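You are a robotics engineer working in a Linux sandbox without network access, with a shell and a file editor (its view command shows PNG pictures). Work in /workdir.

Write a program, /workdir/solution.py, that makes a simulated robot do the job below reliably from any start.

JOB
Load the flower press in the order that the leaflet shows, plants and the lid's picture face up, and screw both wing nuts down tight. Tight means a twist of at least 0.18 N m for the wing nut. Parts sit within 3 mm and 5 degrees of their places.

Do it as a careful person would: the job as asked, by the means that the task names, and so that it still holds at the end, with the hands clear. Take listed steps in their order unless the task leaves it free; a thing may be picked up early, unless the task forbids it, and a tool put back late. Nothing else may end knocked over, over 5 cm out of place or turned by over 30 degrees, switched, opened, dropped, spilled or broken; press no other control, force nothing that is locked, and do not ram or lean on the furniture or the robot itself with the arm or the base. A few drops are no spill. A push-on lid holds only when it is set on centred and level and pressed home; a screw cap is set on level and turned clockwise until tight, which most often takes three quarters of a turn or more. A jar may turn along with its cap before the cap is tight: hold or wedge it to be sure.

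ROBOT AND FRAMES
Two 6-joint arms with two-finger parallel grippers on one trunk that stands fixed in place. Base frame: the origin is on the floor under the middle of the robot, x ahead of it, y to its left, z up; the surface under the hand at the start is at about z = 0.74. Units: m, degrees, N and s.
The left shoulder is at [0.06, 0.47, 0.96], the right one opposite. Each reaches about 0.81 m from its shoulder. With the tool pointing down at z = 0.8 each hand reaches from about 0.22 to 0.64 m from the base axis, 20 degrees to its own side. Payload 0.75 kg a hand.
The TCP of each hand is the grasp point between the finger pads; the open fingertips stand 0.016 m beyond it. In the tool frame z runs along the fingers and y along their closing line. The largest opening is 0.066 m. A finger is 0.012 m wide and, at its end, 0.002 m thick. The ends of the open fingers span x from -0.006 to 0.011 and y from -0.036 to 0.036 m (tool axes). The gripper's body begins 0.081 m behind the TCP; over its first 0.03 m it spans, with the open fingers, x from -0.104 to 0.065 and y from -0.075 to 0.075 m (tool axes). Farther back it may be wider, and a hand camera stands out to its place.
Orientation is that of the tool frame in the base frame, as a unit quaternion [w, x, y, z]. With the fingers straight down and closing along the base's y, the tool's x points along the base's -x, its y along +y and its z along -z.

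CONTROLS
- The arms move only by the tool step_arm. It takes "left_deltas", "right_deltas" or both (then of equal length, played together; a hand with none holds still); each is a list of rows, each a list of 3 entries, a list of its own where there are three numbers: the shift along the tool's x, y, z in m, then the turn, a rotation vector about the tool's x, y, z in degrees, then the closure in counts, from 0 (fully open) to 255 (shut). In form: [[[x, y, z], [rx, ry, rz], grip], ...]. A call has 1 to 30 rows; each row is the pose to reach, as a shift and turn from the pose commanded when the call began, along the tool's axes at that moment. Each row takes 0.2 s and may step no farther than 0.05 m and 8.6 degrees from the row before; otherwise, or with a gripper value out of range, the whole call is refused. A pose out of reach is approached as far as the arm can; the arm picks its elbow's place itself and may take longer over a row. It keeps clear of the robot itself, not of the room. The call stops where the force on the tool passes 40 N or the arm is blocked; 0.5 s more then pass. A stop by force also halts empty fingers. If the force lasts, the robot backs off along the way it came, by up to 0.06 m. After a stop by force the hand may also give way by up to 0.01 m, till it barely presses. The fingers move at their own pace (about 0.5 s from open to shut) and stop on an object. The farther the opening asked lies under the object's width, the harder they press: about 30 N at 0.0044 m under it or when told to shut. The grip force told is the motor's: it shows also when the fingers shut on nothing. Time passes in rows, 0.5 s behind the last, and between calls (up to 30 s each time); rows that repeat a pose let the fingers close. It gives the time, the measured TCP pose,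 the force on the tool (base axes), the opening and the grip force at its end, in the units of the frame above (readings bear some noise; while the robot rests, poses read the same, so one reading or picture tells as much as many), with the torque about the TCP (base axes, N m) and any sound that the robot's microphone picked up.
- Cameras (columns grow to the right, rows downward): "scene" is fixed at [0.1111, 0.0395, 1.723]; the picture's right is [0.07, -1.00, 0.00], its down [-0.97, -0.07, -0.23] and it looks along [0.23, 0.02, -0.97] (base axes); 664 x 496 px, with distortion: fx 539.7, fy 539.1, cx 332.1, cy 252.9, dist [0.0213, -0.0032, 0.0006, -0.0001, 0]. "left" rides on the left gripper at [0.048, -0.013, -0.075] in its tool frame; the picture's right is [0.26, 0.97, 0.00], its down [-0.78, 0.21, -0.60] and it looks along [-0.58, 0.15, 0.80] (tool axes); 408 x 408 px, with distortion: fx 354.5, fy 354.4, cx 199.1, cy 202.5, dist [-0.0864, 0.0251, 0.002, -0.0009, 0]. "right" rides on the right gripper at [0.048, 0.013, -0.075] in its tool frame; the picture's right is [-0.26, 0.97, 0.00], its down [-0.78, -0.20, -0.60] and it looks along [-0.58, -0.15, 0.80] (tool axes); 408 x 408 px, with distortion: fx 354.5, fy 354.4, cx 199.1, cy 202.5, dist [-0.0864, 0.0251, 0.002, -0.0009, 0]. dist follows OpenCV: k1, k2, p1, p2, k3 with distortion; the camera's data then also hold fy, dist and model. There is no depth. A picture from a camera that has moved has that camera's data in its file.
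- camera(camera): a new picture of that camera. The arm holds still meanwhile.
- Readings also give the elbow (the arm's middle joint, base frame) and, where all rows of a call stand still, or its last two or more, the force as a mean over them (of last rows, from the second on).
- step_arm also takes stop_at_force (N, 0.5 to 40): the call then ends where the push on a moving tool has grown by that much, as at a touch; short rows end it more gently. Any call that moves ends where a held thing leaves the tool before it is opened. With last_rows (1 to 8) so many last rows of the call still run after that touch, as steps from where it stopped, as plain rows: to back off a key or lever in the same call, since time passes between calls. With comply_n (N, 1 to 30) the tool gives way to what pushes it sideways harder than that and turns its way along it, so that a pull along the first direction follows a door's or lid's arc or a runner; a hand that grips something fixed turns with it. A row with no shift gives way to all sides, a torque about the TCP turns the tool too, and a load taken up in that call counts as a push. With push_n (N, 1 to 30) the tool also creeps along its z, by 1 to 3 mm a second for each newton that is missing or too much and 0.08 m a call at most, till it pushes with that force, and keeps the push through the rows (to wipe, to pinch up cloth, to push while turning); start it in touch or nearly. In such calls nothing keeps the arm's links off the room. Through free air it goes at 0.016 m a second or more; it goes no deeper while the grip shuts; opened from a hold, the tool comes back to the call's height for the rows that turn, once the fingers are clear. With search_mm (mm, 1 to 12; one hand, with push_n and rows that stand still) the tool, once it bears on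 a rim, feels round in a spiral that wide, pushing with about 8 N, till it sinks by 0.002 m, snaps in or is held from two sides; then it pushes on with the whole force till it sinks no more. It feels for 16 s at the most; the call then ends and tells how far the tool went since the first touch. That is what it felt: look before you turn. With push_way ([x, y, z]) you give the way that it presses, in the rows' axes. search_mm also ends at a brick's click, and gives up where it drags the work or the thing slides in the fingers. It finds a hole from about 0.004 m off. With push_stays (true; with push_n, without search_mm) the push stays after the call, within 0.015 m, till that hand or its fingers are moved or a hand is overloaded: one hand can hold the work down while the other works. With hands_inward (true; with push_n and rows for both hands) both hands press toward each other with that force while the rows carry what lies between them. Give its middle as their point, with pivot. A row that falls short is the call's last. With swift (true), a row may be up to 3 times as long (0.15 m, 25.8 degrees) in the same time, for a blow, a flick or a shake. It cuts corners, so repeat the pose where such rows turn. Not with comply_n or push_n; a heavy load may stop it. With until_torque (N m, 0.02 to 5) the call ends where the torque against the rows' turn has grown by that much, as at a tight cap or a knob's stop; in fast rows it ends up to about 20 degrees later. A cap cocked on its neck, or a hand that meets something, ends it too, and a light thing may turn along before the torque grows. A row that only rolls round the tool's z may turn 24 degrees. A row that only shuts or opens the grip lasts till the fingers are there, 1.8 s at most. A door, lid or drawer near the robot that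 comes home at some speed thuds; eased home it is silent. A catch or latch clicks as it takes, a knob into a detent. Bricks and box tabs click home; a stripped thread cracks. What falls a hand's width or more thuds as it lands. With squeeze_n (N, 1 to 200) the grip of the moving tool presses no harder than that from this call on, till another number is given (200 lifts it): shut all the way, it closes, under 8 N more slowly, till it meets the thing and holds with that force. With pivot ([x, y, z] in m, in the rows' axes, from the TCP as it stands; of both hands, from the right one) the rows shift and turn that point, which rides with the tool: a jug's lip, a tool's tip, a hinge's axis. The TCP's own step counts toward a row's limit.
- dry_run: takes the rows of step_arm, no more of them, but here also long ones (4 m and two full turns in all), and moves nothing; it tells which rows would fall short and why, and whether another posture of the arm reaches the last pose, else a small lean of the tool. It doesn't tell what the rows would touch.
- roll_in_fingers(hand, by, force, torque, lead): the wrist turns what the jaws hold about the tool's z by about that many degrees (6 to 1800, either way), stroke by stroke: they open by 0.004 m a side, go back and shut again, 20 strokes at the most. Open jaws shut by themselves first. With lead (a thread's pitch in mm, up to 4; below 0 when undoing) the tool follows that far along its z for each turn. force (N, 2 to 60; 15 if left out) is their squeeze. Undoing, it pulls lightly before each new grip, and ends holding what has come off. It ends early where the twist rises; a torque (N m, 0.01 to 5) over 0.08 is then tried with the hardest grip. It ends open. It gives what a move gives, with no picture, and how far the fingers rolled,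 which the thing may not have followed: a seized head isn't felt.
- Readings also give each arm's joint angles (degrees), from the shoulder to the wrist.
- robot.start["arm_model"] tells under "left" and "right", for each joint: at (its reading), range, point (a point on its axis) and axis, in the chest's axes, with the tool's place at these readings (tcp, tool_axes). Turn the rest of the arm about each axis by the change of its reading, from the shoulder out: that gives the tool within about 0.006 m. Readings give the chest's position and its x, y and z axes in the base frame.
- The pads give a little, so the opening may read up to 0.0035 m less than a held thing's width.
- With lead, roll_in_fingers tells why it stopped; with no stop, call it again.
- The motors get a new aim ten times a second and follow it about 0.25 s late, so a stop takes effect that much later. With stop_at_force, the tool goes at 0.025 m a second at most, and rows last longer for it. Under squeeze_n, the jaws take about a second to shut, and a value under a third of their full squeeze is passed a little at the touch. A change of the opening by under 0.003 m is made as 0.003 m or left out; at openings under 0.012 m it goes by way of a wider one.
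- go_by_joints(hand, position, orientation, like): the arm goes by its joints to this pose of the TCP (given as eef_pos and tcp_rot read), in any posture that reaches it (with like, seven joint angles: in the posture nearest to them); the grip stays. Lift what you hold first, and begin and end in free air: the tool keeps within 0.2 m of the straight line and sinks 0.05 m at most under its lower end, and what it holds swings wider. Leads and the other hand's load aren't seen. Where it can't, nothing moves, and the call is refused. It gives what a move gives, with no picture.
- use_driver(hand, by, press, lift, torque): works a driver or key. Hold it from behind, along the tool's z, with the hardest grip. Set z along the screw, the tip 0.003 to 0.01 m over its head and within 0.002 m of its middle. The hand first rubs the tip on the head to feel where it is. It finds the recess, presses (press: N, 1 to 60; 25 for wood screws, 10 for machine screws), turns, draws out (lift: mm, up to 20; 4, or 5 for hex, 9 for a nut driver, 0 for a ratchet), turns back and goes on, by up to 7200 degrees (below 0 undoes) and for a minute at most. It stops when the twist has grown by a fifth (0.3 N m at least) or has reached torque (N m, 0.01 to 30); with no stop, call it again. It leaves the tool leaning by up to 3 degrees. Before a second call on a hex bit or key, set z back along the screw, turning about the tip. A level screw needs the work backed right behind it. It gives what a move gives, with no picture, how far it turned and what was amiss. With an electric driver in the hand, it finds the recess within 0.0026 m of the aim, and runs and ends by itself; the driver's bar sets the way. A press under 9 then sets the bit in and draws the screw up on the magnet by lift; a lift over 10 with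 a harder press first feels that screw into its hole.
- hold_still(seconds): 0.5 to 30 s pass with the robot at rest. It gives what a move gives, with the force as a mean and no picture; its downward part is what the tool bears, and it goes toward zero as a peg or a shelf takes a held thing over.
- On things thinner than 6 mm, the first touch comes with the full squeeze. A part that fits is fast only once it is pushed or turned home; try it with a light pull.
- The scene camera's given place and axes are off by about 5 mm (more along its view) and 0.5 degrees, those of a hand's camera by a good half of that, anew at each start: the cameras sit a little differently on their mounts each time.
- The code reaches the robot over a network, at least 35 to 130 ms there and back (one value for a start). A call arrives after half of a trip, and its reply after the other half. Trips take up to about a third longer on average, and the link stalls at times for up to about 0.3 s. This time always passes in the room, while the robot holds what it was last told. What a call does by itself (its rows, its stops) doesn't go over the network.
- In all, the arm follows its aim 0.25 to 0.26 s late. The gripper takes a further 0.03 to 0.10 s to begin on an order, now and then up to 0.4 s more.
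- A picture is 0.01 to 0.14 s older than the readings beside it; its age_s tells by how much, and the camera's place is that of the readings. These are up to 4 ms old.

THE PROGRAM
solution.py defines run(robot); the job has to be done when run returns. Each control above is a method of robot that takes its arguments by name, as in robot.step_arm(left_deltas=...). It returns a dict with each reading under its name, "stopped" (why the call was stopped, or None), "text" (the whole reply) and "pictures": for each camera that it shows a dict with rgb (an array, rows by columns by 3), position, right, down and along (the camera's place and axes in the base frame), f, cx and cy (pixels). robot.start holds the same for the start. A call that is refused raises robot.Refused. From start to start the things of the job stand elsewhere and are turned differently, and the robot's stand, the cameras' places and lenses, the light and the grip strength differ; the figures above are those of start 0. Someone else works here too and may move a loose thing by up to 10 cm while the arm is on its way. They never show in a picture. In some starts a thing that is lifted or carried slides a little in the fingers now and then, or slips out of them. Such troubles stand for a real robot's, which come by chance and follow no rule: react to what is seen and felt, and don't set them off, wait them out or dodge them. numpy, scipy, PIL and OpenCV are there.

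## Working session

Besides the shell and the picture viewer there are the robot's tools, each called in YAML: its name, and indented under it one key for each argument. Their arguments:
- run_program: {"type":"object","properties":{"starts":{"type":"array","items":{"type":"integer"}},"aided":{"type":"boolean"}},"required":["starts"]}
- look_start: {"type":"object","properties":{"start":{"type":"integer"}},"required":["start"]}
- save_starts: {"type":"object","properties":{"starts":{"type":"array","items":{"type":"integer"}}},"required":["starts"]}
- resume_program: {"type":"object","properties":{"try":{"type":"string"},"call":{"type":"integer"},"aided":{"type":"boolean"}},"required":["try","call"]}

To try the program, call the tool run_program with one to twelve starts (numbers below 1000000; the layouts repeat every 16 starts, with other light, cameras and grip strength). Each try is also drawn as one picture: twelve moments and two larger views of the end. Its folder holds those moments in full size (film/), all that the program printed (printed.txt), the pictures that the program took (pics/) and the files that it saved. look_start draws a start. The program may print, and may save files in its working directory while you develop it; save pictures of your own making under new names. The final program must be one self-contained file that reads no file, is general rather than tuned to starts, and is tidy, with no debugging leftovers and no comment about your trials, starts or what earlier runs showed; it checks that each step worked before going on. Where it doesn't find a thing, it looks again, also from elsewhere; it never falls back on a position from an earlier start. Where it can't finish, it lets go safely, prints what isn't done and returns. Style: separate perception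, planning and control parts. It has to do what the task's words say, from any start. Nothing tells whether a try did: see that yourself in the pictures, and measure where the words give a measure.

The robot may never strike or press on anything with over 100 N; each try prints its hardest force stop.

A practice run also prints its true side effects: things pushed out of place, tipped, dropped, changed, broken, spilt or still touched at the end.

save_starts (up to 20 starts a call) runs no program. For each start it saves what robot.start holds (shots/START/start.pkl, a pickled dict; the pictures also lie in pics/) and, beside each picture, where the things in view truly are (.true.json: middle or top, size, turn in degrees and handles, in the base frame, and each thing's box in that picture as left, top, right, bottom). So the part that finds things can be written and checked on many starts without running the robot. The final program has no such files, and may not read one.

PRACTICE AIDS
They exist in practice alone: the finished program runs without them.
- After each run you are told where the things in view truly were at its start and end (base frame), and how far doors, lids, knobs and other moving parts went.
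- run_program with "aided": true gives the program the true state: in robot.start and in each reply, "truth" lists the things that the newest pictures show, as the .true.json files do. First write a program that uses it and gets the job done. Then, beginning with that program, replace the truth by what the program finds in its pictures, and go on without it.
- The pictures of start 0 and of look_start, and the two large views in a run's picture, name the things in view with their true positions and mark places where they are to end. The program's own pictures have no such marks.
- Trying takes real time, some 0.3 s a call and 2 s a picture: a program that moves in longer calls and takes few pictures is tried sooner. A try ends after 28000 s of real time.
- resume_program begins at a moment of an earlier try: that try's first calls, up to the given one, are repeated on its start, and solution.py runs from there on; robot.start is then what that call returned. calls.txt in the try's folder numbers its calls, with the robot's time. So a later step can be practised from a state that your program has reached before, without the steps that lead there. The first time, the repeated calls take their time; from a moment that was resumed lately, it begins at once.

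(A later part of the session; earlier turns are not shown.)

```bash
cd /workdir; cat src/40_scene.py; cat src/57_plan_nuts.py
```

```text
# ======================================================================================================
# Perception III: the scene as a whole
# ======================================================================================================

SEATED = spread((0.6, 0.6, 0.2), (0.1, 0.1, 0.4))  # the play of a plate on the stack


class Scene:
    """The robot's hands and cameras, the kit, and the plates and nuts, all in one belief."""

    def __init__(self, start):
        self.belief, self.rng = Belief(), np.random.default_rng(0)
        self.hands = {}
        self.cameras = {"scene": Thing(self.belief, picture_pose(start["pictures"]["scene"]), spread(8, 0.6))}
        for side in SIDES:
            kinematics = Kinematics(start["arm_model"][side], np.array(start["chest position"]))
            self.hands[side] = Hand(self.belief, kinematics, kinematics.read(start, side))
            self.cameras[side] = self._hand_camera(side, start)
        self.board, self.base, self.fixtures, self.pieces = None, None, [], []
        self.stack, self.tight = [], []
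        self.threaded = set()  # the bolts on which a nut has been seen to run

    def _hand_camera(self, side, start):
        """A hand's camera, placed in the tool frame by where it sees its own fingers."""
        camera = Thing(self.belief, CAMERA_MOUNTS[side], spread((2.2, 1.6, 4), 0.3))
        fingers = Thing(self.belief, np.eye(4), shape=Fingers(side, start[side + "_finger_gap"]))
        fit = Fit(View(start["pictures"][side], camera), [fingers], list, (25, 15, 8, 4, 3, 2, 2))
        fit.keep() if fit.share()[0] > 0.4 else fit.undo()
        camera.holder = self.hands[side]
        return camera

    def kit(self):
        """The kit's frame: the place of the base on the board."""
        return self.board.pose() @ inverse(BOARD_PLACE)

    def loose(self, *kinds):
        return [thing for thing in self.pieces if thing.kind in kinds and not thing.holder]

    def held(self, side):
        return [thing for thing in self.pieces if thing.holder is self.hands[side]]

    def mounted(self):
        return [thing for thing in self.pieces if thing.kind == "nut" and thing.holder is self.base]

    def press(self):
        return [self.base] + self.stack + self.mounted()

    def top(self):
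        return (self.stack or [self.base])[-1]

    def marks(self):
        """What the press is known by: its base, and its top plate unless that is a card, which looks like the base."""
        return [self.base] + [plate for plate in self.stack[-1:] if plate.kind != "card"]

    def stack_height(self):
        return sum(plate.shape.thickness for plate in self.stack)

    def nut_on(self, bolt):
        """The nut that sits on a bolt, or None."""
        return next((nut for nut in self.mounted() if nut.local()[0, 3] * HOLES[bolt, 0] > 0), None)

    def nut_poses(self, without=None):
        return [thing.pose() for thing in self.pieces if thing.kind == "nut" and thing is not without]

    def play_under(self, nut):
        """How high over the stack a nut stands on its bolt."""
        return nut.local()[2, 3] - self.stack_height()

    def slabs(self, ignore=()):
        return [(thing.shape, thing.pose()) for thing in self.fixtures + self.pieces
                if thing.kind != "nut" and not thing.carried() and thing not in ignore]

    def screens(self, hands=True):
        """Everything that can hide something, with its owner."""
        things = [thing for thing in self.fixtures + self.pieces if thing is not self.board]
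        return ([(thing, part) for thing in things for part in thing.parts()]
                + [(None, part) for hand in self.hands.values() if hands for part in hand.parts()])

    def sight(self, view):
        leaflet = [(LEAFLET, self.kit())] if self.board else []
        return Sight(view, leaflet + [part for hand in self.hands.values() for part in hand.parts()])

    def vague(self, camera):
        return np.sqrt(np.diag(self.belief.doubt(camera))[3:].max()) > 0.5 * DEG

    def register(self, view, without=(), followed=()):
        """Correct the belief by a picture. Gives the fit, or None where the picture agrees too little with it."""
        unseen = set(self.stack).difference(self.marks()).union(without)
        things = [thing for thing in self.fixtures + self.pieces if thing not in unseen]
        landmarks = [thing for thing in things if thing.kind not in ("rest", "nut") and not thing.carried()]
        for search in [True] if self.vague(view.camera) else [False, True]:
            fit = self._wary_fit(view, things, search_camera(view, landmarks, self.rng) if search else None, followed)
            share, count = fit.share()
            if share > 0.45 and count > 25:
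                fit.keep()
                return fit
            fit.undo()
        return None

    def _wary_fit(self, view, things, guess, followed):
        """A fit without the things that are not where they were believed to be, so that they mislead nothing else.

        A loose thing that fits only in part may have caught on a wrong edge; it stays in only if it is followed.
        """
        reaches = (14, 8, 5, 3, 2) if view.camera.pose()[2, 3] < TABLE_Z + 0.2 else (8, 5, 3, 2, 1.5)
        fit = Fit(view, things, self.screens, reaches, guess)
        lost = fit.poor(0.3).intersection(self.pieces + [self.base])
        doubtful = fit.poor(0.7).intersection(self.loose("nut", *PLATES)).difference(followed)
        left_out = lost | doubtful if fit.share()[0] > 0.45 else lost
        if not left_out or len(lost) > 3:
            return fit
        fit.undo()
        return Fit(view, [thing for thing in things if thing not in left_out], self.screens, reaches, guess)

    def find_kit(self, view):
        """Look anywhere for the board with the base on it. Tells whether it was found."""
        sights, area = [self.sight(view)], grid((0.1, 0.9), (-0.6, 0.7), 0.005, BASE_Z)
        pose = scan(sights, PATTERNS["kit"], area, np.arange(-135, -44, 3) * DEG, 1)[0]
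        pose, match = seek(sights, PATTERNS["kit"], pose, spread((4, 4, 0), (0, 0, 1.5)), self.rng)
        if match < 0.35:
            return False
        doubt, on_board = spread((20, 20, 0), (0, 0, 3)), inverse(BOARD_PLACE)
        if self.board:
            self.board.put(pose @ BOARD_PLACE, doubt)
            return True
        self.board = Thing(self.belief, pose @ BOARD_PLACE, doubt, shape=BOARD, kind="board")
        self.base = Thing(self.belief, on_board, spread((0.2, 0.2, 0.05), (0.02, 0.02, 0.1)), self.board, BASE, "base")
        self.fixtures = [self.board, self.base]
        self.fixtures += [Thing(self.belief, on_board @ place, None, self.board, REST, "rest") for place in REST_PLACES]
        Fit(sights[0].view, self.fixtures[:2], self.screens, (4, 3, 2))
        for thing in self.fixtures[:2]:
            thing.anchor, self.belief.mean[thing.own] = thing.local(), 0
        return True

    def _area(self):
        middle = self.board.pose()[:2, 3]
        return grid(middle[0] + np.array([-0.3, 0.3]), middle[1] + np.array([-0.42, 0.42]), 0.004, REST_Z + 0.003)

    def _add(self, kind, pose, deviations):
        self.pieces.append(Thing(self.belief, pose, deviations, shape=PLATES.get(kind, NUT), kind=kind))
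        return self.pieces[-1]

    def _fit_to(self, sights, things):
        """Fit the outlines of some slabs to sights. Gives the share of them that was found, the ends counting half."""
        counts = np.array([[0, 1], [0, 1]])
        for sight in sights if things else ():
            screens = [(None, part) for part in sight.screens]
            fit = Fit(sight.view, things, lambda: screens + self.screens(hands=False), (4, 3, 2, 1.5))
            fit.keep()
            for edges in fit.edges:
                long = np.isin(edges.edge, (1, 3))
                counts += [(fit.agreeing[edges.thing][part].sum(), part.sum()) for part in (long, ~long)]
        return np.mean(counts[:, 0] / counts[:, 1])

    def find_press(self, sights):
        """Put the press where its outline fits the sights best. Tells whether it is seen."""
        def state():
            return self.belief.mean.copy(), self.belief.covariance.copy(), self.base.anchor

        before, best = state(), (0.55, state(), False)
        for pose in self._press_guesses(sights):
            self.move_press(pose, 2)
            best = max(best, (self._fit_to(sights, self.marks()), state(), True), key=lambda entry: entry[0])
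            self.belief.mean, self.belief.covariance, self.base.anchor = copy.deepcopy(before)
            if best[0] > 0.8:
                break
        _, (self.belief.mean, self.belief.covariance, self.base.anchor), seen = best
        return seen

    def _press_guesses(self, sights):
        """Poses that the press may have: the one it had, then those that the colours of its top speak for."""
        was, top = self.base.pose(), self.marks()[-1]
        pattern, start, top_to_base = PATTERNS[top.kind], top.pose(), inverse(top.pose()) @ was
        yield was
        for reach in (1, 4):
            yield seek(sights, pattern, start, reach * spread((10, 10, 0), (0, 0, 7)), self.rng)[0] @ top_to_base
        for pose in scan(sights, pattern, self._area(), heading(start) + np.arange(-88, 89, 8) * DEG, 4):
            pose[2, 3] = start[2, 3]
            yield seek(sights, pattern, pose, spread((8, 8, 0), (0, 0, 5)), self.rng)[0] @ top_to_base

    def move_press(self, pose, doubt):
        """Take the press as standing on the board at about this pose, within a doubt in millimetres."""
        level = shift(*pose[:2, 3], BASE_Z) @ turn(z=heading(pose))
        self.base.put(level, spread((doubt, doubt, 0.05), (0.02, 0.02, 0.7 * doubt)), self.board)

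    def find_plates(self, sights):
        """Find afresh the plates that are not yet counted to the stack; first the lid, which may cover others."""
        self.pieces = [thing for thing in self.pieces if thing in self.stack or thing.kind == "nut"]
        wanted = LEAFLET_ORDER[len(self.stack):]
        for kind in dict.fromkeys(reversed(wanted)):
            found = sorted(self._candidates(sights, kind, wanted.count(kind) + 1), key=lambda entry: -entry[0])
            self.pieces += [plate for _, plate in found[:wanted.count(kind)]]
        self._fit_to(sights, self.loose(*PLATES))
        for plate in self.loose(*PLATES):
            self._settle(plate)

    def _candidates(self, sights, kind, count):
        """Plates of a kind that both colours and edges speak for, each with its merit."""
        shape, guesses = PLATES[kind], []
        seat = self.base.pose() @ shift(z=self.stack_height() + shape.thickness)
        for pose in scan(sights, PATTERNS[kind], self._area(), np.arange(0, 360, 8) * DEG, count):
            over_press = np.linalg.norm((pose - seat)[:2, 3]) < 0.04
            pose[2, 3] = seat[2, 3] + 0.010 if over_press else REST_Z + shape.thickness
            pose, match = seek(sights, PATTERNS[kind], pose, spread((5, 5, 16 if over_press else 6), 5), self.rng)
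            backward = kind != "fern" and pose[:3, 0] @ seat[:3, 0] < 0
            guesses.append((pose @ turn(z=np.pi * backward), spread(3, 3), match, over_press))
        if kind == LEAFLET_ORDER[len(self.stack)]:
            guesses.append((seat, SEATED, rating(sights, PATTERNS[kind], seat[None])[0], True))
        found, best_over_press = [], []
        for pose, deviations, match, over_press in guesses:
            if match > 0.45 and not (over_press and kind == self.top().kind):
                plate = Thing(self.belief, pose, deviations, shape=shape, kind=kind)
                share = self._fit_to(sights, [plate])
                underside = apply(raised(plate.pose(), -shape.thickness), shape.border)
                sunk = (floor(self.slabs(self.loose(*PLATES)), underside) - underside[:, 2]).max()
                if share > (0.6 if over_press else 0.4) and sunk < (0.003 if over_press else 0.010):
                    (best_over_press if over_press else found).append((match + share - 0.3 * over_press, plate))
        return found + sorted(best_over_press, key=lambda entry: entry[0])[-1:]

    def find_resting_plates(self, sight):
        """Find the plates that lie squarely on rests. One sight is enough for that, as their height is known."""
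        for place in REST_PLACES:
            options = [(kind, self.kit() @ place @ shift(z=PLATES[kind].thickness)) for kind in PLATES]
            found = [(kind, *seek([sight], PATTERNS[kind], pose, spread((4, 4, 0), (0, 0, 3)), self.rng))
                     for kind, pose in options]
            kind, pose, match = max(found, key=lambda entry: entry[2])
            if match > 0.65:
                self._add(kind, pose, spread((5, 5, 0.3), (0.3, 0.2, 2)))

    def _settle(self, plate):
        """A plate that is seen to lie about level on the table, the board or a rest, does so exactly."""
        pose = plate.pose()
        no_lower = [thing for thing in self.pieces if thing.pose()[2, 3] >= pose[2, 3]]
        under = floor(self.slabs(no_lower), apply(pose, np.r_[plate.shape.border, ring(0.005, 4)])).max()
        height = under + plate.shape.thickness
        if abs(pose[2, 3] - height) < 2.5 * MM and slant(pose) < 3.5 * DEG and under < REST_Z + MM:
            plate.put(shift(*pose[:2, 3], height) @ turn(z=heading(pose)), spread((2, 2, 0.4), (0.3, 0.2, 1)))
        else:
            plate.put(pose, spread(2, (3, 3, 1.5)))

    def seat(self, plate):
        """Count a plate to the stack if it is the next one and lies flat on the stack. Tells whether it does."""
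        local, height = inverse(self.base.pose()) @ plate.pose(), self.stack_height() + plate.shape.thickness
        place = shift(z=height) @ turn(z=np.pi * (local[0, 0] < 0))
        seated = (plate.kind == LEAFLET_ORDER[len(self.stack)]
                  and np.abs(apply(local, HOLES) - apply(place, HOLES)).max() < 2.5 * MM)
        if seated:
            pose = self.base.pose() @ shift(*local[:2, 3], height) @ turn(z=heading(local))
            plate.put(pose, SEATED, self.base)
            self.stack.append(plate)
        return seated

    def find_nuts(self, sights):
        """Find afresh, and roughly, the nuts that are not yet tight. Close neighbours are told apart by turns."""
        self.pieces = [thing for thing in self.pieces if thing.kind != "nut" or thing in self.tight]
        area, nuts = self._area(), []
        area[..., 2] = floor(self.slabs(), area.reshape(-1, 3)).reshape(area.shape[:2]) + 0.008
        spots = red_spots(sights, area)[:4]
        while len(self.nut_poses()) < 2 and spots:
            found = [find_nut(sights, spot, self.nut_poses(), self.rng) for spot in spots]
            pose, match = max(found, key=lambda entry: entry[1])
            if match < 0.3:
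                break
            nuts.append(self._add("nut", pose, spread(3, 15)))
            spots = [spot for spot in spots if np.linalg.norm(spot - apply(pose, NUT.middle)) > 0.012]
< truncated lines 268-318 >
...          self._unconfirmed(lost, views)

    def _unconfirmed(self, things, views):
        """Register pictures, and give the things that some of them miss and none of them shows."""
        fits, lost = [self.register(view, followed=things) for view in views], []
        for thing in things:
            shown = self.marks() + self.mounted() if thing is self.base else [thing]
            verdicts = [fit.verdict(part) if fit else False for fit in fits for part in shown]
            if False in verdicts and True not in verdicts:
                lost.append(thing)
        return lost

    def _search(self, thing, start, sights):
        """Search for a thing near a pose. Tells whether it was found."""
        if thing is self.base:
            return self.find_press(sights)
        wide = spread(5, 10) if thing.carried() else spread((5, 5, 0.5), (1, 1, 6))
        if thing.kind == "nut":
            guesses = [start] + list(scattered(np.tile(start, (200, 1, 1)), np.diag(1.5 * wide), self.rng))
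            pose, match = seek_nut(sights, guesses, 0.5 * wide, self.nut_poses(thing), self.rng)
        else:
            pose, match = seek(sights, PATTERNS[thing.kind], start, wide, self.rng)
        if match > 0.55:
            thing.put(pose, 0.3 * wide, thing.holder)
        return match > 0.55


# ======================================================================================================
# Planning III: how to stand a nut up, which hand turns it, and where the press stands for that
# ======================================================================================================

WINGS_WIDTH, HUB_WIDTH, LEEWAY = 0.040, 0.012, 0.010
TURNING_REACH = 0.575  # up to here, seen from above, a hand works well straight down
FINGER_ROOM = np.array([(x, y, 0) for x in (-0.031, 0.031) for y in (-0.011, 0, 0.011)])  # around an upright nut
TWO_MOVES = 7.8  # the cost of standing a nut up from which on it may be cheaper to lay it elsewhere first
LANE = 0.030  # so far the press can slide toward either row of rests


def pad_margin(points):
    """How far points of the tool frame lie inside the rim of the finger pads."""
    back = FINGERTIP[2] - points[..., 2]
    return np.minimum(back, 0.00575 + 0.18 * back - np.abs(points[..., 0] - FINGERTIP[0]))


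def tool_axes(closing, lean):
    along = rotation(closing * lean) @ unit(closing * closing[2] - UP)
    return np.c_[np.cross(closing, along), closing, along]


def tip_grip(room, pose, axes):
    """A tool pose that closes on both wing tips of a nut, as well inside the pads as the floor lets it."""
    tips, across = apply(pose, NUT.TIPS), unit(np.cross(axes[:, 1], UP))
    down = unit(axes[:, 1] * axes[2, 1] - UP)
    offsets = np.array([a * across + d * down for a in range(-8, 9) for d in np.arange(0, 9, 0.25)]) * MM
    origins = tips.mean(0) - axes @ FINGERTIP + offsets
    ends = [(x, side * (WINGS_WIDTH / 2 + y), 0.016) for x in (-0.002, 0.0095) for side in (-1, 1)
            for y in (0, LEEWAY / 2 + 0.002)]
    corners = (origins[:, None] + ends @ axes.T).reshape(-1, 3)
    clear = (corners[:, 2] - floor(room.slabs, corners, MM)).reshape(len(origins), -1).min(1) > 0.3 * MM
    margins = np.where(clear, pad_margin((tips - origins[:, None]) @ axes).min(1), -1)
    best = (np.minimum(margins, 0.0055) - 0.01 * np.linalg.norm(offsets, axis=1)).argmax()
    return frame(axes, origins[best]), margins[best]


def workable(room, tool, width):
    """The cost of working at a tool pose with the fingers a little wider than this, or None if that cannot be."""
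    postures = working_postures(room.hand, tool, 0.04)
    if postures and room.fits(postures[0], width + LEEWAY, 0.1 * MM) and room.fits(postures[1], width + LEEWAY):
        return 0.5 * room.hand.kinematics.strain(postures[0]) + (slant(tool @ DOWN) / (35 * DEG)) ** 2
    return None


def wing_grips(room, pose):
    """Workable grips on a nut's wing tips."""
    grips, wings = [], pose[:3, 0]
    slope = np.arcsin(wings[2])
    slopes = {slope - np.clip(slope, -ease, ease) for ease in (0, 7 * DEG, 14 * DEG)} if abs(slope) > 4 * DEG else {0}
    for sign, lean in itertools.product((1, -1), range(-54, 55, 6)):
        closings = [sign * (np.cos(s) * unit(wings * [1, 1, 0]) + np.sin(s) * UP) for s in slopes]
        tool, margin = max((tip_grip(room, pose, tool_axes(c, lean * DEG)) for c in closings), key=lambda g: g[1])
        cost = workable(room, tool, WINGS_WIDTH) if margin > -0.3 * MM else None
        if cost is not None:
            grips.append(Grip(room.side, inverse(pose) @ tool, None, WINGS_WIDTH, cost + 2 / (1 + margin / MM)))
    return grips


def hub_grips(room, pose):
    """Workable grips on a nut's hub: on its flanks if it stands; if it lies, on its two ends above the wings.

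    A fingertip that leans there is moved aside, so that its lower corner comes between the wings.
    """
    standing = slant(pose) < 10 * DEG
    closing, width = (pose[:3, 1], HUB_WIDTH + 0.004) if standing else (pose[:3, 2], HUB_WIDTH)
    grips = []
    for sign, lean in itertools.product((1, -1), range(-40, 41, 5)) if abs(closing[2]) < 0.55 else ():
        axes = tool_axes(sign * closing, lean * DEG)
        askew = 0 if standing else axes[:, 0] @ pose[:3, 1] * np.sign(pose[2, 1])
        offset = (np.clip(0.006 * askew, -0.002, 0.002), 0, 0.001 if standing else -0.003)
        tool = frame(axes, apply(pose, (0, 0, HUB_WIDTH / 2)) + axes @ (offset - FINGERTIP))
        cost = workable(room, tool, width)
        if cost is not None and abs(askew) < 0.65:
            grips.append(Grip(room.side, inverse(pose) @ tool, None, width, cost + 4 + 3 * abs(askew)))
    return grips


def free_spots(room):
    """Level places, beside the lane of the press, where a nut has room around it."""
    others = [thing.pose()[:3, 3] for thing in room.scene.loose("nut") if thing not in room.ignore]
    spots = []
    for x, y in itertools.product((-0.2, -0.14, -0.085, 0, 0.085, 0.14, 0.2), (-0.21, -0.175, -0.131, -0.087)):
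        around = apply(room.scene.kit(), np.r_[[[x, y, 0]], ring(0.0125, 8) + [x, y, 0]])
        heights = floor(room.slabs, around)
        level = np.ptp(heights) < 0.5 * MM and heights[0] < REST_Z + 0.5 * MM
        if level and floor(room.slabs, around, 0.008).max() < heights[0] + 0.5 * MM:
            spot = np.r_[around[0, :2], heights[0]]
            if all(np.linalg.norm(other - spot) > 0.06 for other in others):
                spots.append(spot)
    return spots


def resting_on(spot, attitude):
    """The pose of a nut in this attitude that just touches the floor, with its middle over a spot."""
    middle = attitude[:3, :3] @ NUT.middle
    return frame(attitude[:3, :3], spot - [middle[0], middle[1], apply(attitude, NUT.corners)[:, 2].min()])


def upright_goals(room, turner, most):
    """Upright poses for a nut, each with its cost; best are those in reach of the hand that is to turn it.

    A nut that leans a little drops onto its foot, so leans of up to most degrees are allowed.
    """
    goals = []
    for spot in free_spots(room):
        reach, narrow = room.scene.hands[turner].distance(spot), spot[2] > BOARD_Z + MM
        cost = 2 * abs(reach - 0.42) + (3 + 20 * (reach - TURNING_REACH)) * (reach > TURNING_REACH - 0.015)
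        cost += 8 * exposure(room.scene, spot)
        for yaw in np.arange(0, 360, 15) * DEG:
            if floor(room.slabs, spot + apply(turn(z=yaw), FINGER_ROOM)).max() < spot[2] + 3 * MM:
                goals += [(cost + (lean / (8 if narrow else 12)) ** 2 + narrow,
                           resting_on(spot, turn(z=yaw) @ turn(x=lean * DEG))) for lean in range(-most, most + 1, 7)]
    return goals


def lying_goals(room, turner):
    """Poses of a nut lying on its hub, each with its cost; best point their wings to the hand that is to turn it."""
    goals, hand = [], room.scene.hands[turner]
    for spot, yaw in itertools.product(free_spots(room), range(0, 360, 30)):
        pose = resting_on(spot, turn(z=yaw * DEG) @ turn(x=90 * DEG))
        toward = pose[:3, 2] @ unit((hand.kinematics.shoulder - spot) * [1, 1, 0])
        if spot[2] < BOARD_Z + MM:
            goals.append((6 * abs(hand.distance(spot) - 0.48) + 1 - toward, pose))
    return goals


def set_downs(room, grips, goals):
    """For each goal that can be reached, the cheapest of some grips on a nut with that goal; the cheapest first."""
    costs, poses = np.array([cost for cost, _ in goals]), np.array([pose for _, pose in goals]).reshape(-1, 4, 4)
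    palm, arm, pairs = np.vstack([solid.corners for solid in PALM]), room.hand.kinematics, []
    for grip in grips:
        tools = poses @ grip.tool
        corners = palm @ tools[:, :3, :3].transpose(0, 2, 1) + tools[:, None, :3, 3]
        wrists = tools[:, :3, :3] @ arm.wrist_in_tool + tools[:, :3, 3]
        hopeful = ((corners[..., 2].min(1) > TABLE_Z + 0.005) & (TRUNK[0][0].distance(corners).min(1) > 0)
                   & (np.linalg.norm(wrists - arm.shoulder, axis=1) < arm.upper + arm.fore))
        leans = np.arccos(np.clip(-tools[:, 2, 2], -1, 1))
        pairs += [(grip.cost + costs[i] + (leans[i] / (35 * DEG)) ** 2, grip, i) for i in np.flatnonzero(hopeful)]
    reached = set()
    for cost, grip, i in sorted(pairs, key=lambda pair: pair[0]):
        tool = raised(poses[i] @ grip.tool, MM)
        if i not in reached and room.hand.posture(tool, margin=1.0) is not None \
                and workable(room, tool, grip.width) is not None:
            reached.add(i)
            yield Grip(room.side, grip.tool, poses[i], grip.width, cost)


def plan_nut_move(scene, nut, turner):
    """The next pick and place on the way to having a nut upright for the hand that is to turn it, or None.

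    A nut that cannot be stood up well from where it lies is first laid where, and how, it can.
    """
    rooms = [Room(scene, side, ignore=[nut], other_arm=False) for side in SIDES]

    def moves(pose, goals):
        return heapq.merge(*[set_downs(room, wing_grips(room, pose) + hub_grips(room, pose), goals) for room in rooms],
                           key=lambda grip: grip.cost)

    def cost_to_stand(pose):
        return min((grip.cost for grip in itertools.islice(moves(pose, upright), 1)), default=np.inf)

    upright = upright_goals(rooms[0], turner, 21)
    best = next(moves(nut.pose(), upright), None)
    least, layings = best.cost if best else np.inf, moves(nut.pose(), lying_goals(rooms[0], turner))
    for grip in itertools.islice(layings, 20) if least > TWO_MOVES else ():
        spot = np.r_[apply(grip.goal, NUT.middle)[:2], apply(grip.goal, NUT.corners)[:, 2].min()]
        tipped = frame(grip.goal[:3, :3]) @ turn(x=6 * DEG)
        at_rest = [resting_on(spot, tipped @ turn(z=roll * DEG)) for roll in (11, -11)]
        onward = max(map(cost_to_stand, at_rest))
        if grip.cost + onward < least or not best:
            best, least = grip, grip.cost + onward
        if onward < TWO_MOVES - 2:
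            break
    return best or next(moves(nut.pose(), upright_goals(rooms[0], turner, 28)), None)


def upright_grips(side, yaw, width, height):
    """The two grips from straight above on an upright nut, with the fingertips at a height over its foot."""
    return [Grip(side, shift(z=height) @ turn(z=yaw + half_turn) @ DOWN @ frame(origin=-FINGERTIP), width=width)
            for half_turn in (0, np.pi)]


def plan_nut_pick(scene, nut, side):
    """The grip with which a hand takes a loose nut to a bolt; None unless it stands upright beside the lane."""
    room, pose = Room(scene, side, ignore=[nut], other_arm=False), nut.pose()
    if slant(pose) > 6 * DEG or abs(apply(inverse(scene.kit()), pose[:3, 3])[1]) < 0.075:
        return None
    costs = [(workable(room, pose @ grip.tool, grip.width), grip)
             for grip in upright_grips(side, 90 * DEG, WINGS_WIDTH, 0.0055)]
    return min((entry for entry in costs if entry[0] is not None), key=lambda entry: entry[0], default=(0, None))[1]


def wind_at(hand, tool):
    q = hand.posture(tool)
    return -np.inf if q is None else hand.kinematics.wind(q)


def plan_nut_start(scene, nut, bolt, side):
    """The pose of a held nut on a bolt's tip, in the base's frame, at which the wrist is wound well back."""
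    def cost(place):
        return abs(wind_at(scene.hands[side], scene.base.pose() @ place @ inverse(nut.local())) - 135 * DEG)

    return min((shift(*HOLES[bolt, :2], BOLT_Z - BASE_Z) @ turn(z=yaw * DEG) for yaw in range(0, 360, 10)), key=cost)


def plan_wound_grip(scene, nut, side):
    """The grip on the hub of a nut on its bolt, from just over the lid, that leaves the wrist the longer stroke.

    The fingers stand ahead of the wings and close to them, so that they cannot slip round.
    """
    grips = upright_grips(side, -22 * DEG, HUB_WIDTH + 0.003, 0.0035 - scene.play_under(nut))
    return max(grips, key=lambda grip: wind_at(scene.hands[side], nut.pose() @ grip.tool))


def turning_side(scene):
    """The hand that turns the nuts."""
    return min(SIDES, key=lambda side: scene.hands[side].distance(scene.kit()[:3, 3]))


def out_of_bounds(scene, bolt, base):
    """How far a bolt of a press at a pose stands beyond the turning hand's reach, or beyond the board's support."""
    spot = apply(base, HOLES[bolt])
    overhang = abs(apply(inverse(scene.kit()), spot)[0]) - BOARD.points[:, 0].max() + 0.015
    return max(scene.hands[turning_side(scene)].distance(spot) - TURNING_REACH, overhang)


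def plan_turning_place(scene, bolt):
    """The place in the kit's frame where the press stands for work on a bolt; if possible one that suits both bolts."""
    def cost(place):
        own, other = (max(out_of_bounds(scene, number, scene.kit() @ place) + 0.012, 0) for number in (bolt, 1 - bolt))
        return np.linalg.norm(place[:3, 3]) + 100 * own + (other > 0)

    return min((shift(x, y) for x in np.arange(-17, 18) * 0.01 for y in (0, -LANE / 2, -LANE)), key=cost)


def plan_lead(scene, bolt, side):
    """The shift by which the grip on a bolt's nut is aimed beyond it, so that the press keeps its turning place.

    Under its push the hand creeps toward the shoulder, and the press goes where the fingers shut.
    """
    hand, spot = scene.hands[side], apply(scene.base.pose(), HOLES[bolt])
    crept = hand.distance(apply(scene.kit() @ plan_turning_place(scene, bolt), HOLES[bolt])) - hand.distance(spot)
    outward = unit((spot - hand.kinematics.shoulder) * [1, 1, 0])
    return frame(origin=np.clip(0.002 + 0.3 * crept, 0, 0.0035) * outward)


def plan_slide(scene, goal):
    """A grip on the lid that slides the press toward a pose, as far as one hand can, or None."""
    lid, start = scene.stack[-1], scene.base.pose()
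    for share in (1, 0.5):
        end = nudged(start, twist_to(goal, start) * [share, share, 0, 0, 0, 1])
        grip = plan_carry(scene, lid, [(0, end @ lid.local())], ignore=[scene.base] + scene.stack)
        if grip:
            return grip
    return None
```

```bash
cd /workdir; sed -n 262,322p src/40_scene.py; cat /tmp/t.py; ls runs | tail -30
```

```text
            found = [find_nut(sights, spot, self.nut_poses(), self.rng) for spot in spots]
            pose, match = max(found, key=lambda entry: entry[1])
            if match < 0.3:
                break
            nuts.append(self._add("nut", pose, spread(3, 15)))
            spots = [spot for spot in spots if np.linalg.norm(spot - apply(pose, NUT.middle)) > 0.012]
        for nut in nuts * 2:
            others = self.nut_poses(nut)
            if any(np.linalg.norm((other - nut.pose())[:3, 3]) < 0.06 for other in others):
                nut.put(find_nut(sights, apply(nut.pose(), NUT.middle), others, self.rng)[0], spread(3, 15))

    def examine_nut(self, nut, sights):
        """Find from close sights just how a nut lies or stands. One that stands on a bolt belongs to the press."""
        pose, match = find_nut(sights, apply(nut.pose(), NUT.middle), self.nut_poses(nut), self.rng)
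        if match < 0.55:
            raise Trouble("a nut is not where it was")
        nut.put(pose, spread(1.2, 4))
        distances = np.linalg.norm((apply(self.base.pose(), HOLES) - pose[:3, 3])[:, :2], axis=1)
        bolt, under = distances.argmin(), floor(self.slabs(), pose[None, :3, 3])[0]
        if (slant(pose) < 15 * DEG and distances[bolt] < 0.007) or (bolt in self.threaded and distances[bolt] < 0.015):
            self.mount(nut, bolt, pose)
        elif slant(pose) < 15 * DEG and abs(pose[2, 3] - under) < 2.5 * MM:
            nut.put(shift(*pose[:2, 3], under) @ turn(z=heading(pose)), spread((1, 1, 0.2), (0.3, 0.3, 3)))

    def mount(self, nut, bolt, pose):
        """Take a nut as standing on a bolt, with about the height and heading of a pose."""
        local = inverse(self.base.pose()) @ pose
        height = np.clip(local[2, 3], self.stack_height(), BOLT_Z - BASE_Z)
        nut.put(self.base.pose() @ shift(*HOLES[bolt, :2], height) @ turn(z=heading(local)),
                spread((0.4, 0.4, 0.6), (0.6, 0.6, 4)), self.base)

    def drag_press(self, nut, bolt, pose):
        """Take a nut as standing on a bolt at a pose, and the press as having gone there with it."""
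        self.move_press(shift(*(pose[:3, 3] - apply(self.base.pose(), HOLES[bolt]))[:2]) @ self.base.pose(), 1)
        self.mount(nut, bolt, pose)

    def follow_nut(self, nut, bolt, view):
        """Find a nut that is being screwed down. How far the press has turned under it is left open."""
        height = nut.pose()[2, 3]
        if not self._search(nut, nut.pose(), [self.sight(view)]):
            raise Trouble("the nut is not where it was")
        self.register(view, without=[thing for thing in self.press() if thing is not nut])
        self.drag_press(nut, bolt, raised(nut.pose(), height - nut.pose()[2, 3]))
        self.threaded.add(bolt)

    def follow(self, views, doubts):
        """Correct the poses of things that may have moved by these doubts; search for those that fit no picture."""
        for thing, deviations in doubts.items():
            thing.loosen(deviations)
        before = {thing: thing.local() for thing in doubts}
        lost = self._unconfirmed(doubts, views)
        for thing in lost:
            start = thing.holder.pose() @ before[thing] if thing.holder else before[thing]
            if not self._search(thing, start, [self.sight(view) for view in views]):
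                raise Trouble("the %s is not where it was" % thing.kind)
        if lost:
            self._unconfirmed(lost, views)

    def _unconfirmed(self, things, views):
        """Register pictures, and give the things that some of them miss and none of them shows."""
        fits, lost = [self.register(view, followed=things) for view in views], []
import re,glob,sys
for d in sorted(glob.glob('/workdir/runs/050_start*')+glob.glob('/workdir/runs/048_start*')):
    L=open(d+'/log.txt').read().split('\n');tot={0:0,1:0};last={};out={0:[],1:[]};bolt=None;first={};back={0:[],1:[]};newstroke=False
    for l in L:
        m=re.search(r'SCREW_DOWN (\d)',l)
        if m: bolt=int(m.group(1))
        m=re.search(r'START_NUT.* (\d) (left|right)',l)
        if m: b=int(m.group(1));tot[b]=0;last.pop(b,None);first.pop(b,None)
        if 'STROKE' in l: newstroke=True
        if bolt is not None and ' twist ' in l:
            m=re.search(r'nut%d z(\d+) rel (\d+)'%bolt,l)
            if m:
                z,r=int(m.group(1)),int(m.group(2))
                if bolt in last:
                    dd=(last[bolt]-r+150)%360-150 if newstroke else (last[bolt]-r+60)%360-60
                    tot[bolt]+=dd
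                    if newstroke and dd<-5: back[bolt].append((tot[bolt]-dd,-dd))
                else: first[bolt]=(z,r)
                last[bolt]=r;newstroke=False
        if 'TIGHTEN' in l: out[bolt].append(tot[bolt])
    print(d[-12:],*['| n%d first %s snug at %s end %d back %s'%(b,first.get(b),out[b][:2],tot[b],back[b][:3]) for b in (0,1)])
047_start111
047_start96
047_start97
047_start98
048_start112
048_start114
048_start115
048_start116
048_start118
048_start120
048_start121
048_start122
048_start123
048_start124
048_start125
048_start127
049_start109
050_start128
050_start129
050_start132
050_start133
050_start134
050_start135
050_start136
050_start140
050_start141
050_start142
050_start143
050_start152
051_start134
```

```bash
cd /workdir; cat src/80_skills.py
```

```text
# ======================================================================================================
# Control II: skills, each of which looks whether it has worked
# ======================================================================================================

SQUEEZE = {"card": 7, "pansy": 4, "fern": 4, "lid": 30, "nut": 15, "hardest": 200}  # N
NUDGE = spread((1.5, 1.5, 0.05), (0.05, 0.05, 0.8))  # how far a lying thing may move unseen
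SLIP = spread(1.2, 2)  # a held one
BOARD_SHIFT = spread((3, 3, 0), (0, 0, 0.7))  # and the board, under work on the press
STILL = np.zeros(6)
HOVER = 0.0035  # how high over the bolts' tips a thing is aimed
AIMS = np.array([(0, 0), (0, 0), (0, -0.7), (0, 0.7), (-0.7, 0), (0.7, 0)]) * MM  # and how far off them, in turn
EMPTY = 0.003  # the gap under which shut fingers hold nothing


def do_what_can_be_done(*steps):
    for step in steps:
        try:
            step()
        except Trouble as trouble:
            print("While clearing the hands:", trouble)


class Worker:
    """Looks around, and takes things up and puts them down."""

    def __init__(self, robot):
        self.rig = Rig(robot)
        self.scene, self.arms = self.rig.scene, self.rig.arms
        self.origins = {}  # for each hand that holds something, the tool's pose at which it may let go

    def watch(self, cameras, doubts):
        self.scene.follow([self.rig.view(name) for name in cameras], doubts)

    def park(self, side):
        goal = parking_posture(self.scene, side)
        if np.abs(goal - self.arms[side].hand.q).max() > 4 * DEG:
            self.arms[side].travel(goal)

    def face(self, side, points, distances, elevations, liking=None):
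        """Bring a hand's camera to a place from which it sees some points. Tells whether there is such a place."""
        way = way_to_view(Room(self.scene, side), points, distances, elevations, liking)
        if way:
            self.arms[side].sweep(way)
        return bool(way)

    def find_kit(self):
        """Look for the kit from the scene camera, and else from the hands."""
        for camera in ("scene",) + SIDES:
            if camera in SIDES:
                self.face(camera, ring(0.3, 12, BOARD_Z) + [*WORK_MIDDLE, 0], (0.45, 0.5, 0.55), (55, 65, 75))
            view = self.rig.view(camera)
            if self.scene.find_kit(view):
                self.scene.find_resting_plates(self.scene.sight(view))
            if camera in SIDES:
                self.park(camera)
            if self.scene.board:
                return
        raise Trouble("the flower press is not to be seen")

    def survey(self, scatter=0.0):
        """Find everything afresh, from several places; scatter shifts these places at random."""
        scene, sights = self.scene, []

        def look(camera):
            view, board = self.rig.view(camera), scene.board.pose()
            fit = scene.register(view)
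            if camera == "scene" and not (fit and fit.verdict(scene.board)) and scene.find_kit(view):
                fit = scene.register(view, without=scene.press() + scene.pieces)
            for sight in sights:
                sight.shift(scene.board.pose() @ inverse(board))
            if fit or not scene.vague(view.camera):
                sights.append(scene.sight(view))

        for side in SIDES:
            self.park(side)
        if not scene.board:
            self.find_kit()
        scene.board.loosen(BOARD_SHIFT)
        look("scene")
        for side in SIDES:
            for points, distances, elevations in survey_views(scene, side, scatter):
                if self.face(side, points, distances, elevations):
                    look(side)
            self.park(side)
        if not scene.find_press(sights):
            raise Trouble("the press is not to be seen")
        if len(scene.stack) < len(LEAFLET_ORDER):
            scene.find_plates(sights)
        scene.find_nuts(sights)

    def examine(self, nut):
        """Look at a nut closely, from two sides."""
        spot = apply(nut.pose(), NUT.middle)
        side = min(SIDES, key=lambda side: self.scene.hands[side].distance(spot))
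        self.park(OTHER[side])
        sights = []

        def apart(camera):
            return sum(-0.5 * abs(np.arccos(camera[:3, 2] @ sight.to_camera[2, :3] * 0.999) - 0.8) for sight in sights)

        for elevations in ((35, 45), (45, 60, 75)):
            if (self.face(side, spot + ring(0.02, 8), (0.17, 0.21, 0.26), elevations, apart)
                    or self.face(side, spot + ring(0.02, 8), (0.3, 0.36), (35, 50, 65), apart)):
                view = self.rig.view(side)
                self.scene.register(view, without=[nut])
                sights.append(self.scene.sight(view))
        self.scene.examine_nut(nut, sights)
        self.rig.look(side)

    def review_press(self, side):
        """Stand back and find the press again, which may have turned or slid."""
        scene = self.scene
        self.face(side, apply(scene.base.pose(), BASE.rim), (0.26, 0.32, 0.38), (45, 60))
        views = [self.rig.view(camera) for camera in ("scene", side)]
        scene.board.loosen(BOARD_SHIFT)
        for view in views:
            scene.register(view, without=scene.press())
        if not scene.find_press([scene.sight(view) for view in views]):
            raise Trouble("the press is not where it was")

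    def reach_for(self, thing, grip):
        """Bring the open fingers around a thing, looking at it on the way down."""
        arm, moving = self.arms[grip.side], self.scene.base if thing.holder else thing
        self.park(OTHER[grip.side])
        arm.go_to(raised(thing.pose() @ grip.tool, 0.045))
        arm.set_gap(min(grip.width + LEEWAY, OPEN_GAP))
        self.watch([grip.side, "scene"], {moving: NUDGE})
        arm.move(raised(thing.pose() @ grip.tool, 0.020))
        self.watch([grip.side], {moving: 0.3 * NUDGE})
        arm.move(raised(thing.pose() @ grip.tool, 0.005), 0.004)
        arm.settle(thing.pose() @ grip.tool)
        self.rig.look(grip.side)

    def clasp(self, grip, squeeze):
        self.arms[grip.side].set_gap(0, squeeze)
        self.check_hold(grip)

    def check_hold(self, grip):
        if abs(self.arms[grip.side].hand.gap - grip.width) > 0.004:
            raise Trouble("the %s hand does not hold what it should" % grip.side)

    def look_at_load(self, thing, grip):
        """See how a held thing sits in the fingers; where glare hides a plate from the hand, from above."""
        self.check_hold(grip)
        try:
            self.watch([grip.side], {thing: SLIP})
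        except Trouble:
            if thing.kind == "nut":
                raise
            self.watch(["scene"], {thing: SLIP})

    def let_go(self, grip, room=0.016):
        self.arms[grip.side].set_gap(min(grip.width + room, OPEN_GAP))
        self.origins.pop(grip.side, None)

    def take(self, thing, grip):
        """Lift a loose thing, and see how it sits in the fingers."""
        arm = self.arms[grip.side]
        self.reach_for(thing, grip)
        self.origins[grip.side] = arm.hand.pose()
        self.clasp(grip, SQUEEZE[thing.kind])
        thing.put(thing.pose(), spread(2, 6) if thing.kind == "nut" else spread(1.5, 2), arm.hand)
        self.rig.look(grip.side)
        arm.rise(0.045)
        self.look_at_load(thing, grip)

    def set_down(self, thing, grip):
        """Lower a held thing until it touches the floor at its goal, and leave it there."""
        arm = self.arms[grip.side]
        arm.go_to(raised(grip.goal @ inverse(thing.local()), 0.04))
        self.look_at_load(thing, grip)
        tool = raised(grip.goal @ inverse(thing.local()), MM)
        arm.move(raised(tool, 0.008))
        arm.settle(tool, 2 * MM)
        self.let_go(grip)
        thing.put(grip.goal, spread(3, 10) if thing.kind == "nut" else spread((2, 2, 0.3), (0.3, 0.2, 1.5)))
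        arm.rise()
        arm.set_gap(OPEN_GAP)

    def hold_over_bolts(self, thing, grip, place, bores):
        """Bring the bores of a held thing to just above the bolts, on the line down, while the other hand watches.

        The place is the thing's pose in the base's frame when it is level with the bolts' tips.
        """
        scene, arm, cameras = self.scene, self.arms[grip.side], [grip.side, OTHER[grip.side]]

        def tool(height):
            level = scene.base.pose() @ place @ inverse(thing.local())
            line, outward, _ = arm.way_down(level)
            return frame(origin=height * line - 0.3 * MM * outward) @ level

        if np.linalg.norm((tool(0) - arm.hand.pose())[:3, 3]) > 0.035:
            arm.go_to(tool(0.024))
            if not self.face(cameras[1], *watching_view(thing, scene.base.pose() @ place)):
                raise Trouble("the bolts cannot be watched")
        self.check_hold(grip)
        self.watch(cameras, {scene.base: NUDGE, thing: SLIP})
        arm.move(tool(HOVER + 0.003), 0.005)
        for attempt in range(6):
            arm.home_in(tool(HOVER), apply(thing.local(), bores))
            self.watch(cameras, {thing: 0.25 * SLIP})
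            misses = apply(thing.pose(), bores) - apply(tool(HOVER) @ thing.local(), bores)
            if arm.off_aim(misses) < 1.15 + 0.15 * attempt:
                return
        raise Trouble("the %s does not come to rest over the bolts" % thing.kind)

    def offsets(self, thing, place, bores):
        """Where the bores of a held thing stand, in the base's frame, from where they stand with it at a place."""
        return apply(inverse(self.scene.base.pose()) @ thing.pose(), bores) - apply(place, bores)

    def lower_onto_bolts(self, thing, grip, place, bores, depth):
        """Lower the bores of a held thing by a depth over the bolts' tips.

        It may catch on them, so after a mishap it is let go there, and not carried off.
        """
        arm = self.arms[grip.side]
        self.hold_over_bolts(thing, grip, place, bores)
        self.origins.pop(grip.side)
        arm.slide(-(depth + self.offsets(thing, place, bores)[:, 2].mean()) * arm.way_down()[0], 0.003)

    def thread(self, plate, grip, place):
        """Lower a held plate, again and again until it is seen to have gone onto the bolts. Tells how far it has."""
        arm, origin = self.arms[grip.side], self.origins[grip.side]
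        for x, y in AIMS:
            self.lower_onto_bolts(plate, grip, shift(x, y) @ place, HOLES, 0.004)
            self.watch([grip.side, OTHER[grip.side]], {plate: SLIP, self.scene.base: 0.4 * NUDGE})
            offsets = self.offsets(plate, place, HOLES)
            if offsets[:, 2].max() < -1.2 * MM and np.abs(offsets[:, :2]).max() < 2.2 * MM:
                return -offsets[:, 2].mean()
            arm.play([frame(origin=0.008 * arm.way_down()[0]) @ raised(arm.command, rise) for rise in (0, 0.012)])
            self.origins[grip.side] = origin
        raise Trouble("the %s does not go onto the bolts" % plate.kind)

    def put_back(self, arm):
        """Take what a hand still holds back to where it came from."""
        origin = self.origins.pop(arm.side, None)
        if origin is not None and arm.hand.gap > EMPTY and np.linalg.norm((origin - arm.hand.pose())[:3, 3]) > 0.008:
            do_what_can_be_done(arm.rise, lambda: arm.go_to(raised(origin, 0.04)),
                                lambda: arm.move(raised(origin, 0.002), 0.004))

    def recover(self):
        """Put back whatever is in the hands, open them and take them up. Empty fingers stay shut till they are up."""
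        for arm in self.arms.values():
            self.put_back(arm)
            opened = arm.hand.gap + 0.016 if arm.hand.gap > EMPTY else 0.0
            do_what_can_be_done(lambda: arm.set_gap(opened), arm.rise, lambda: arm.set_gap(OPEN_GAP))
            self.scene.pieces = [thing for thing in self.scene.pieces if thing.holder is not arm.hand]
```

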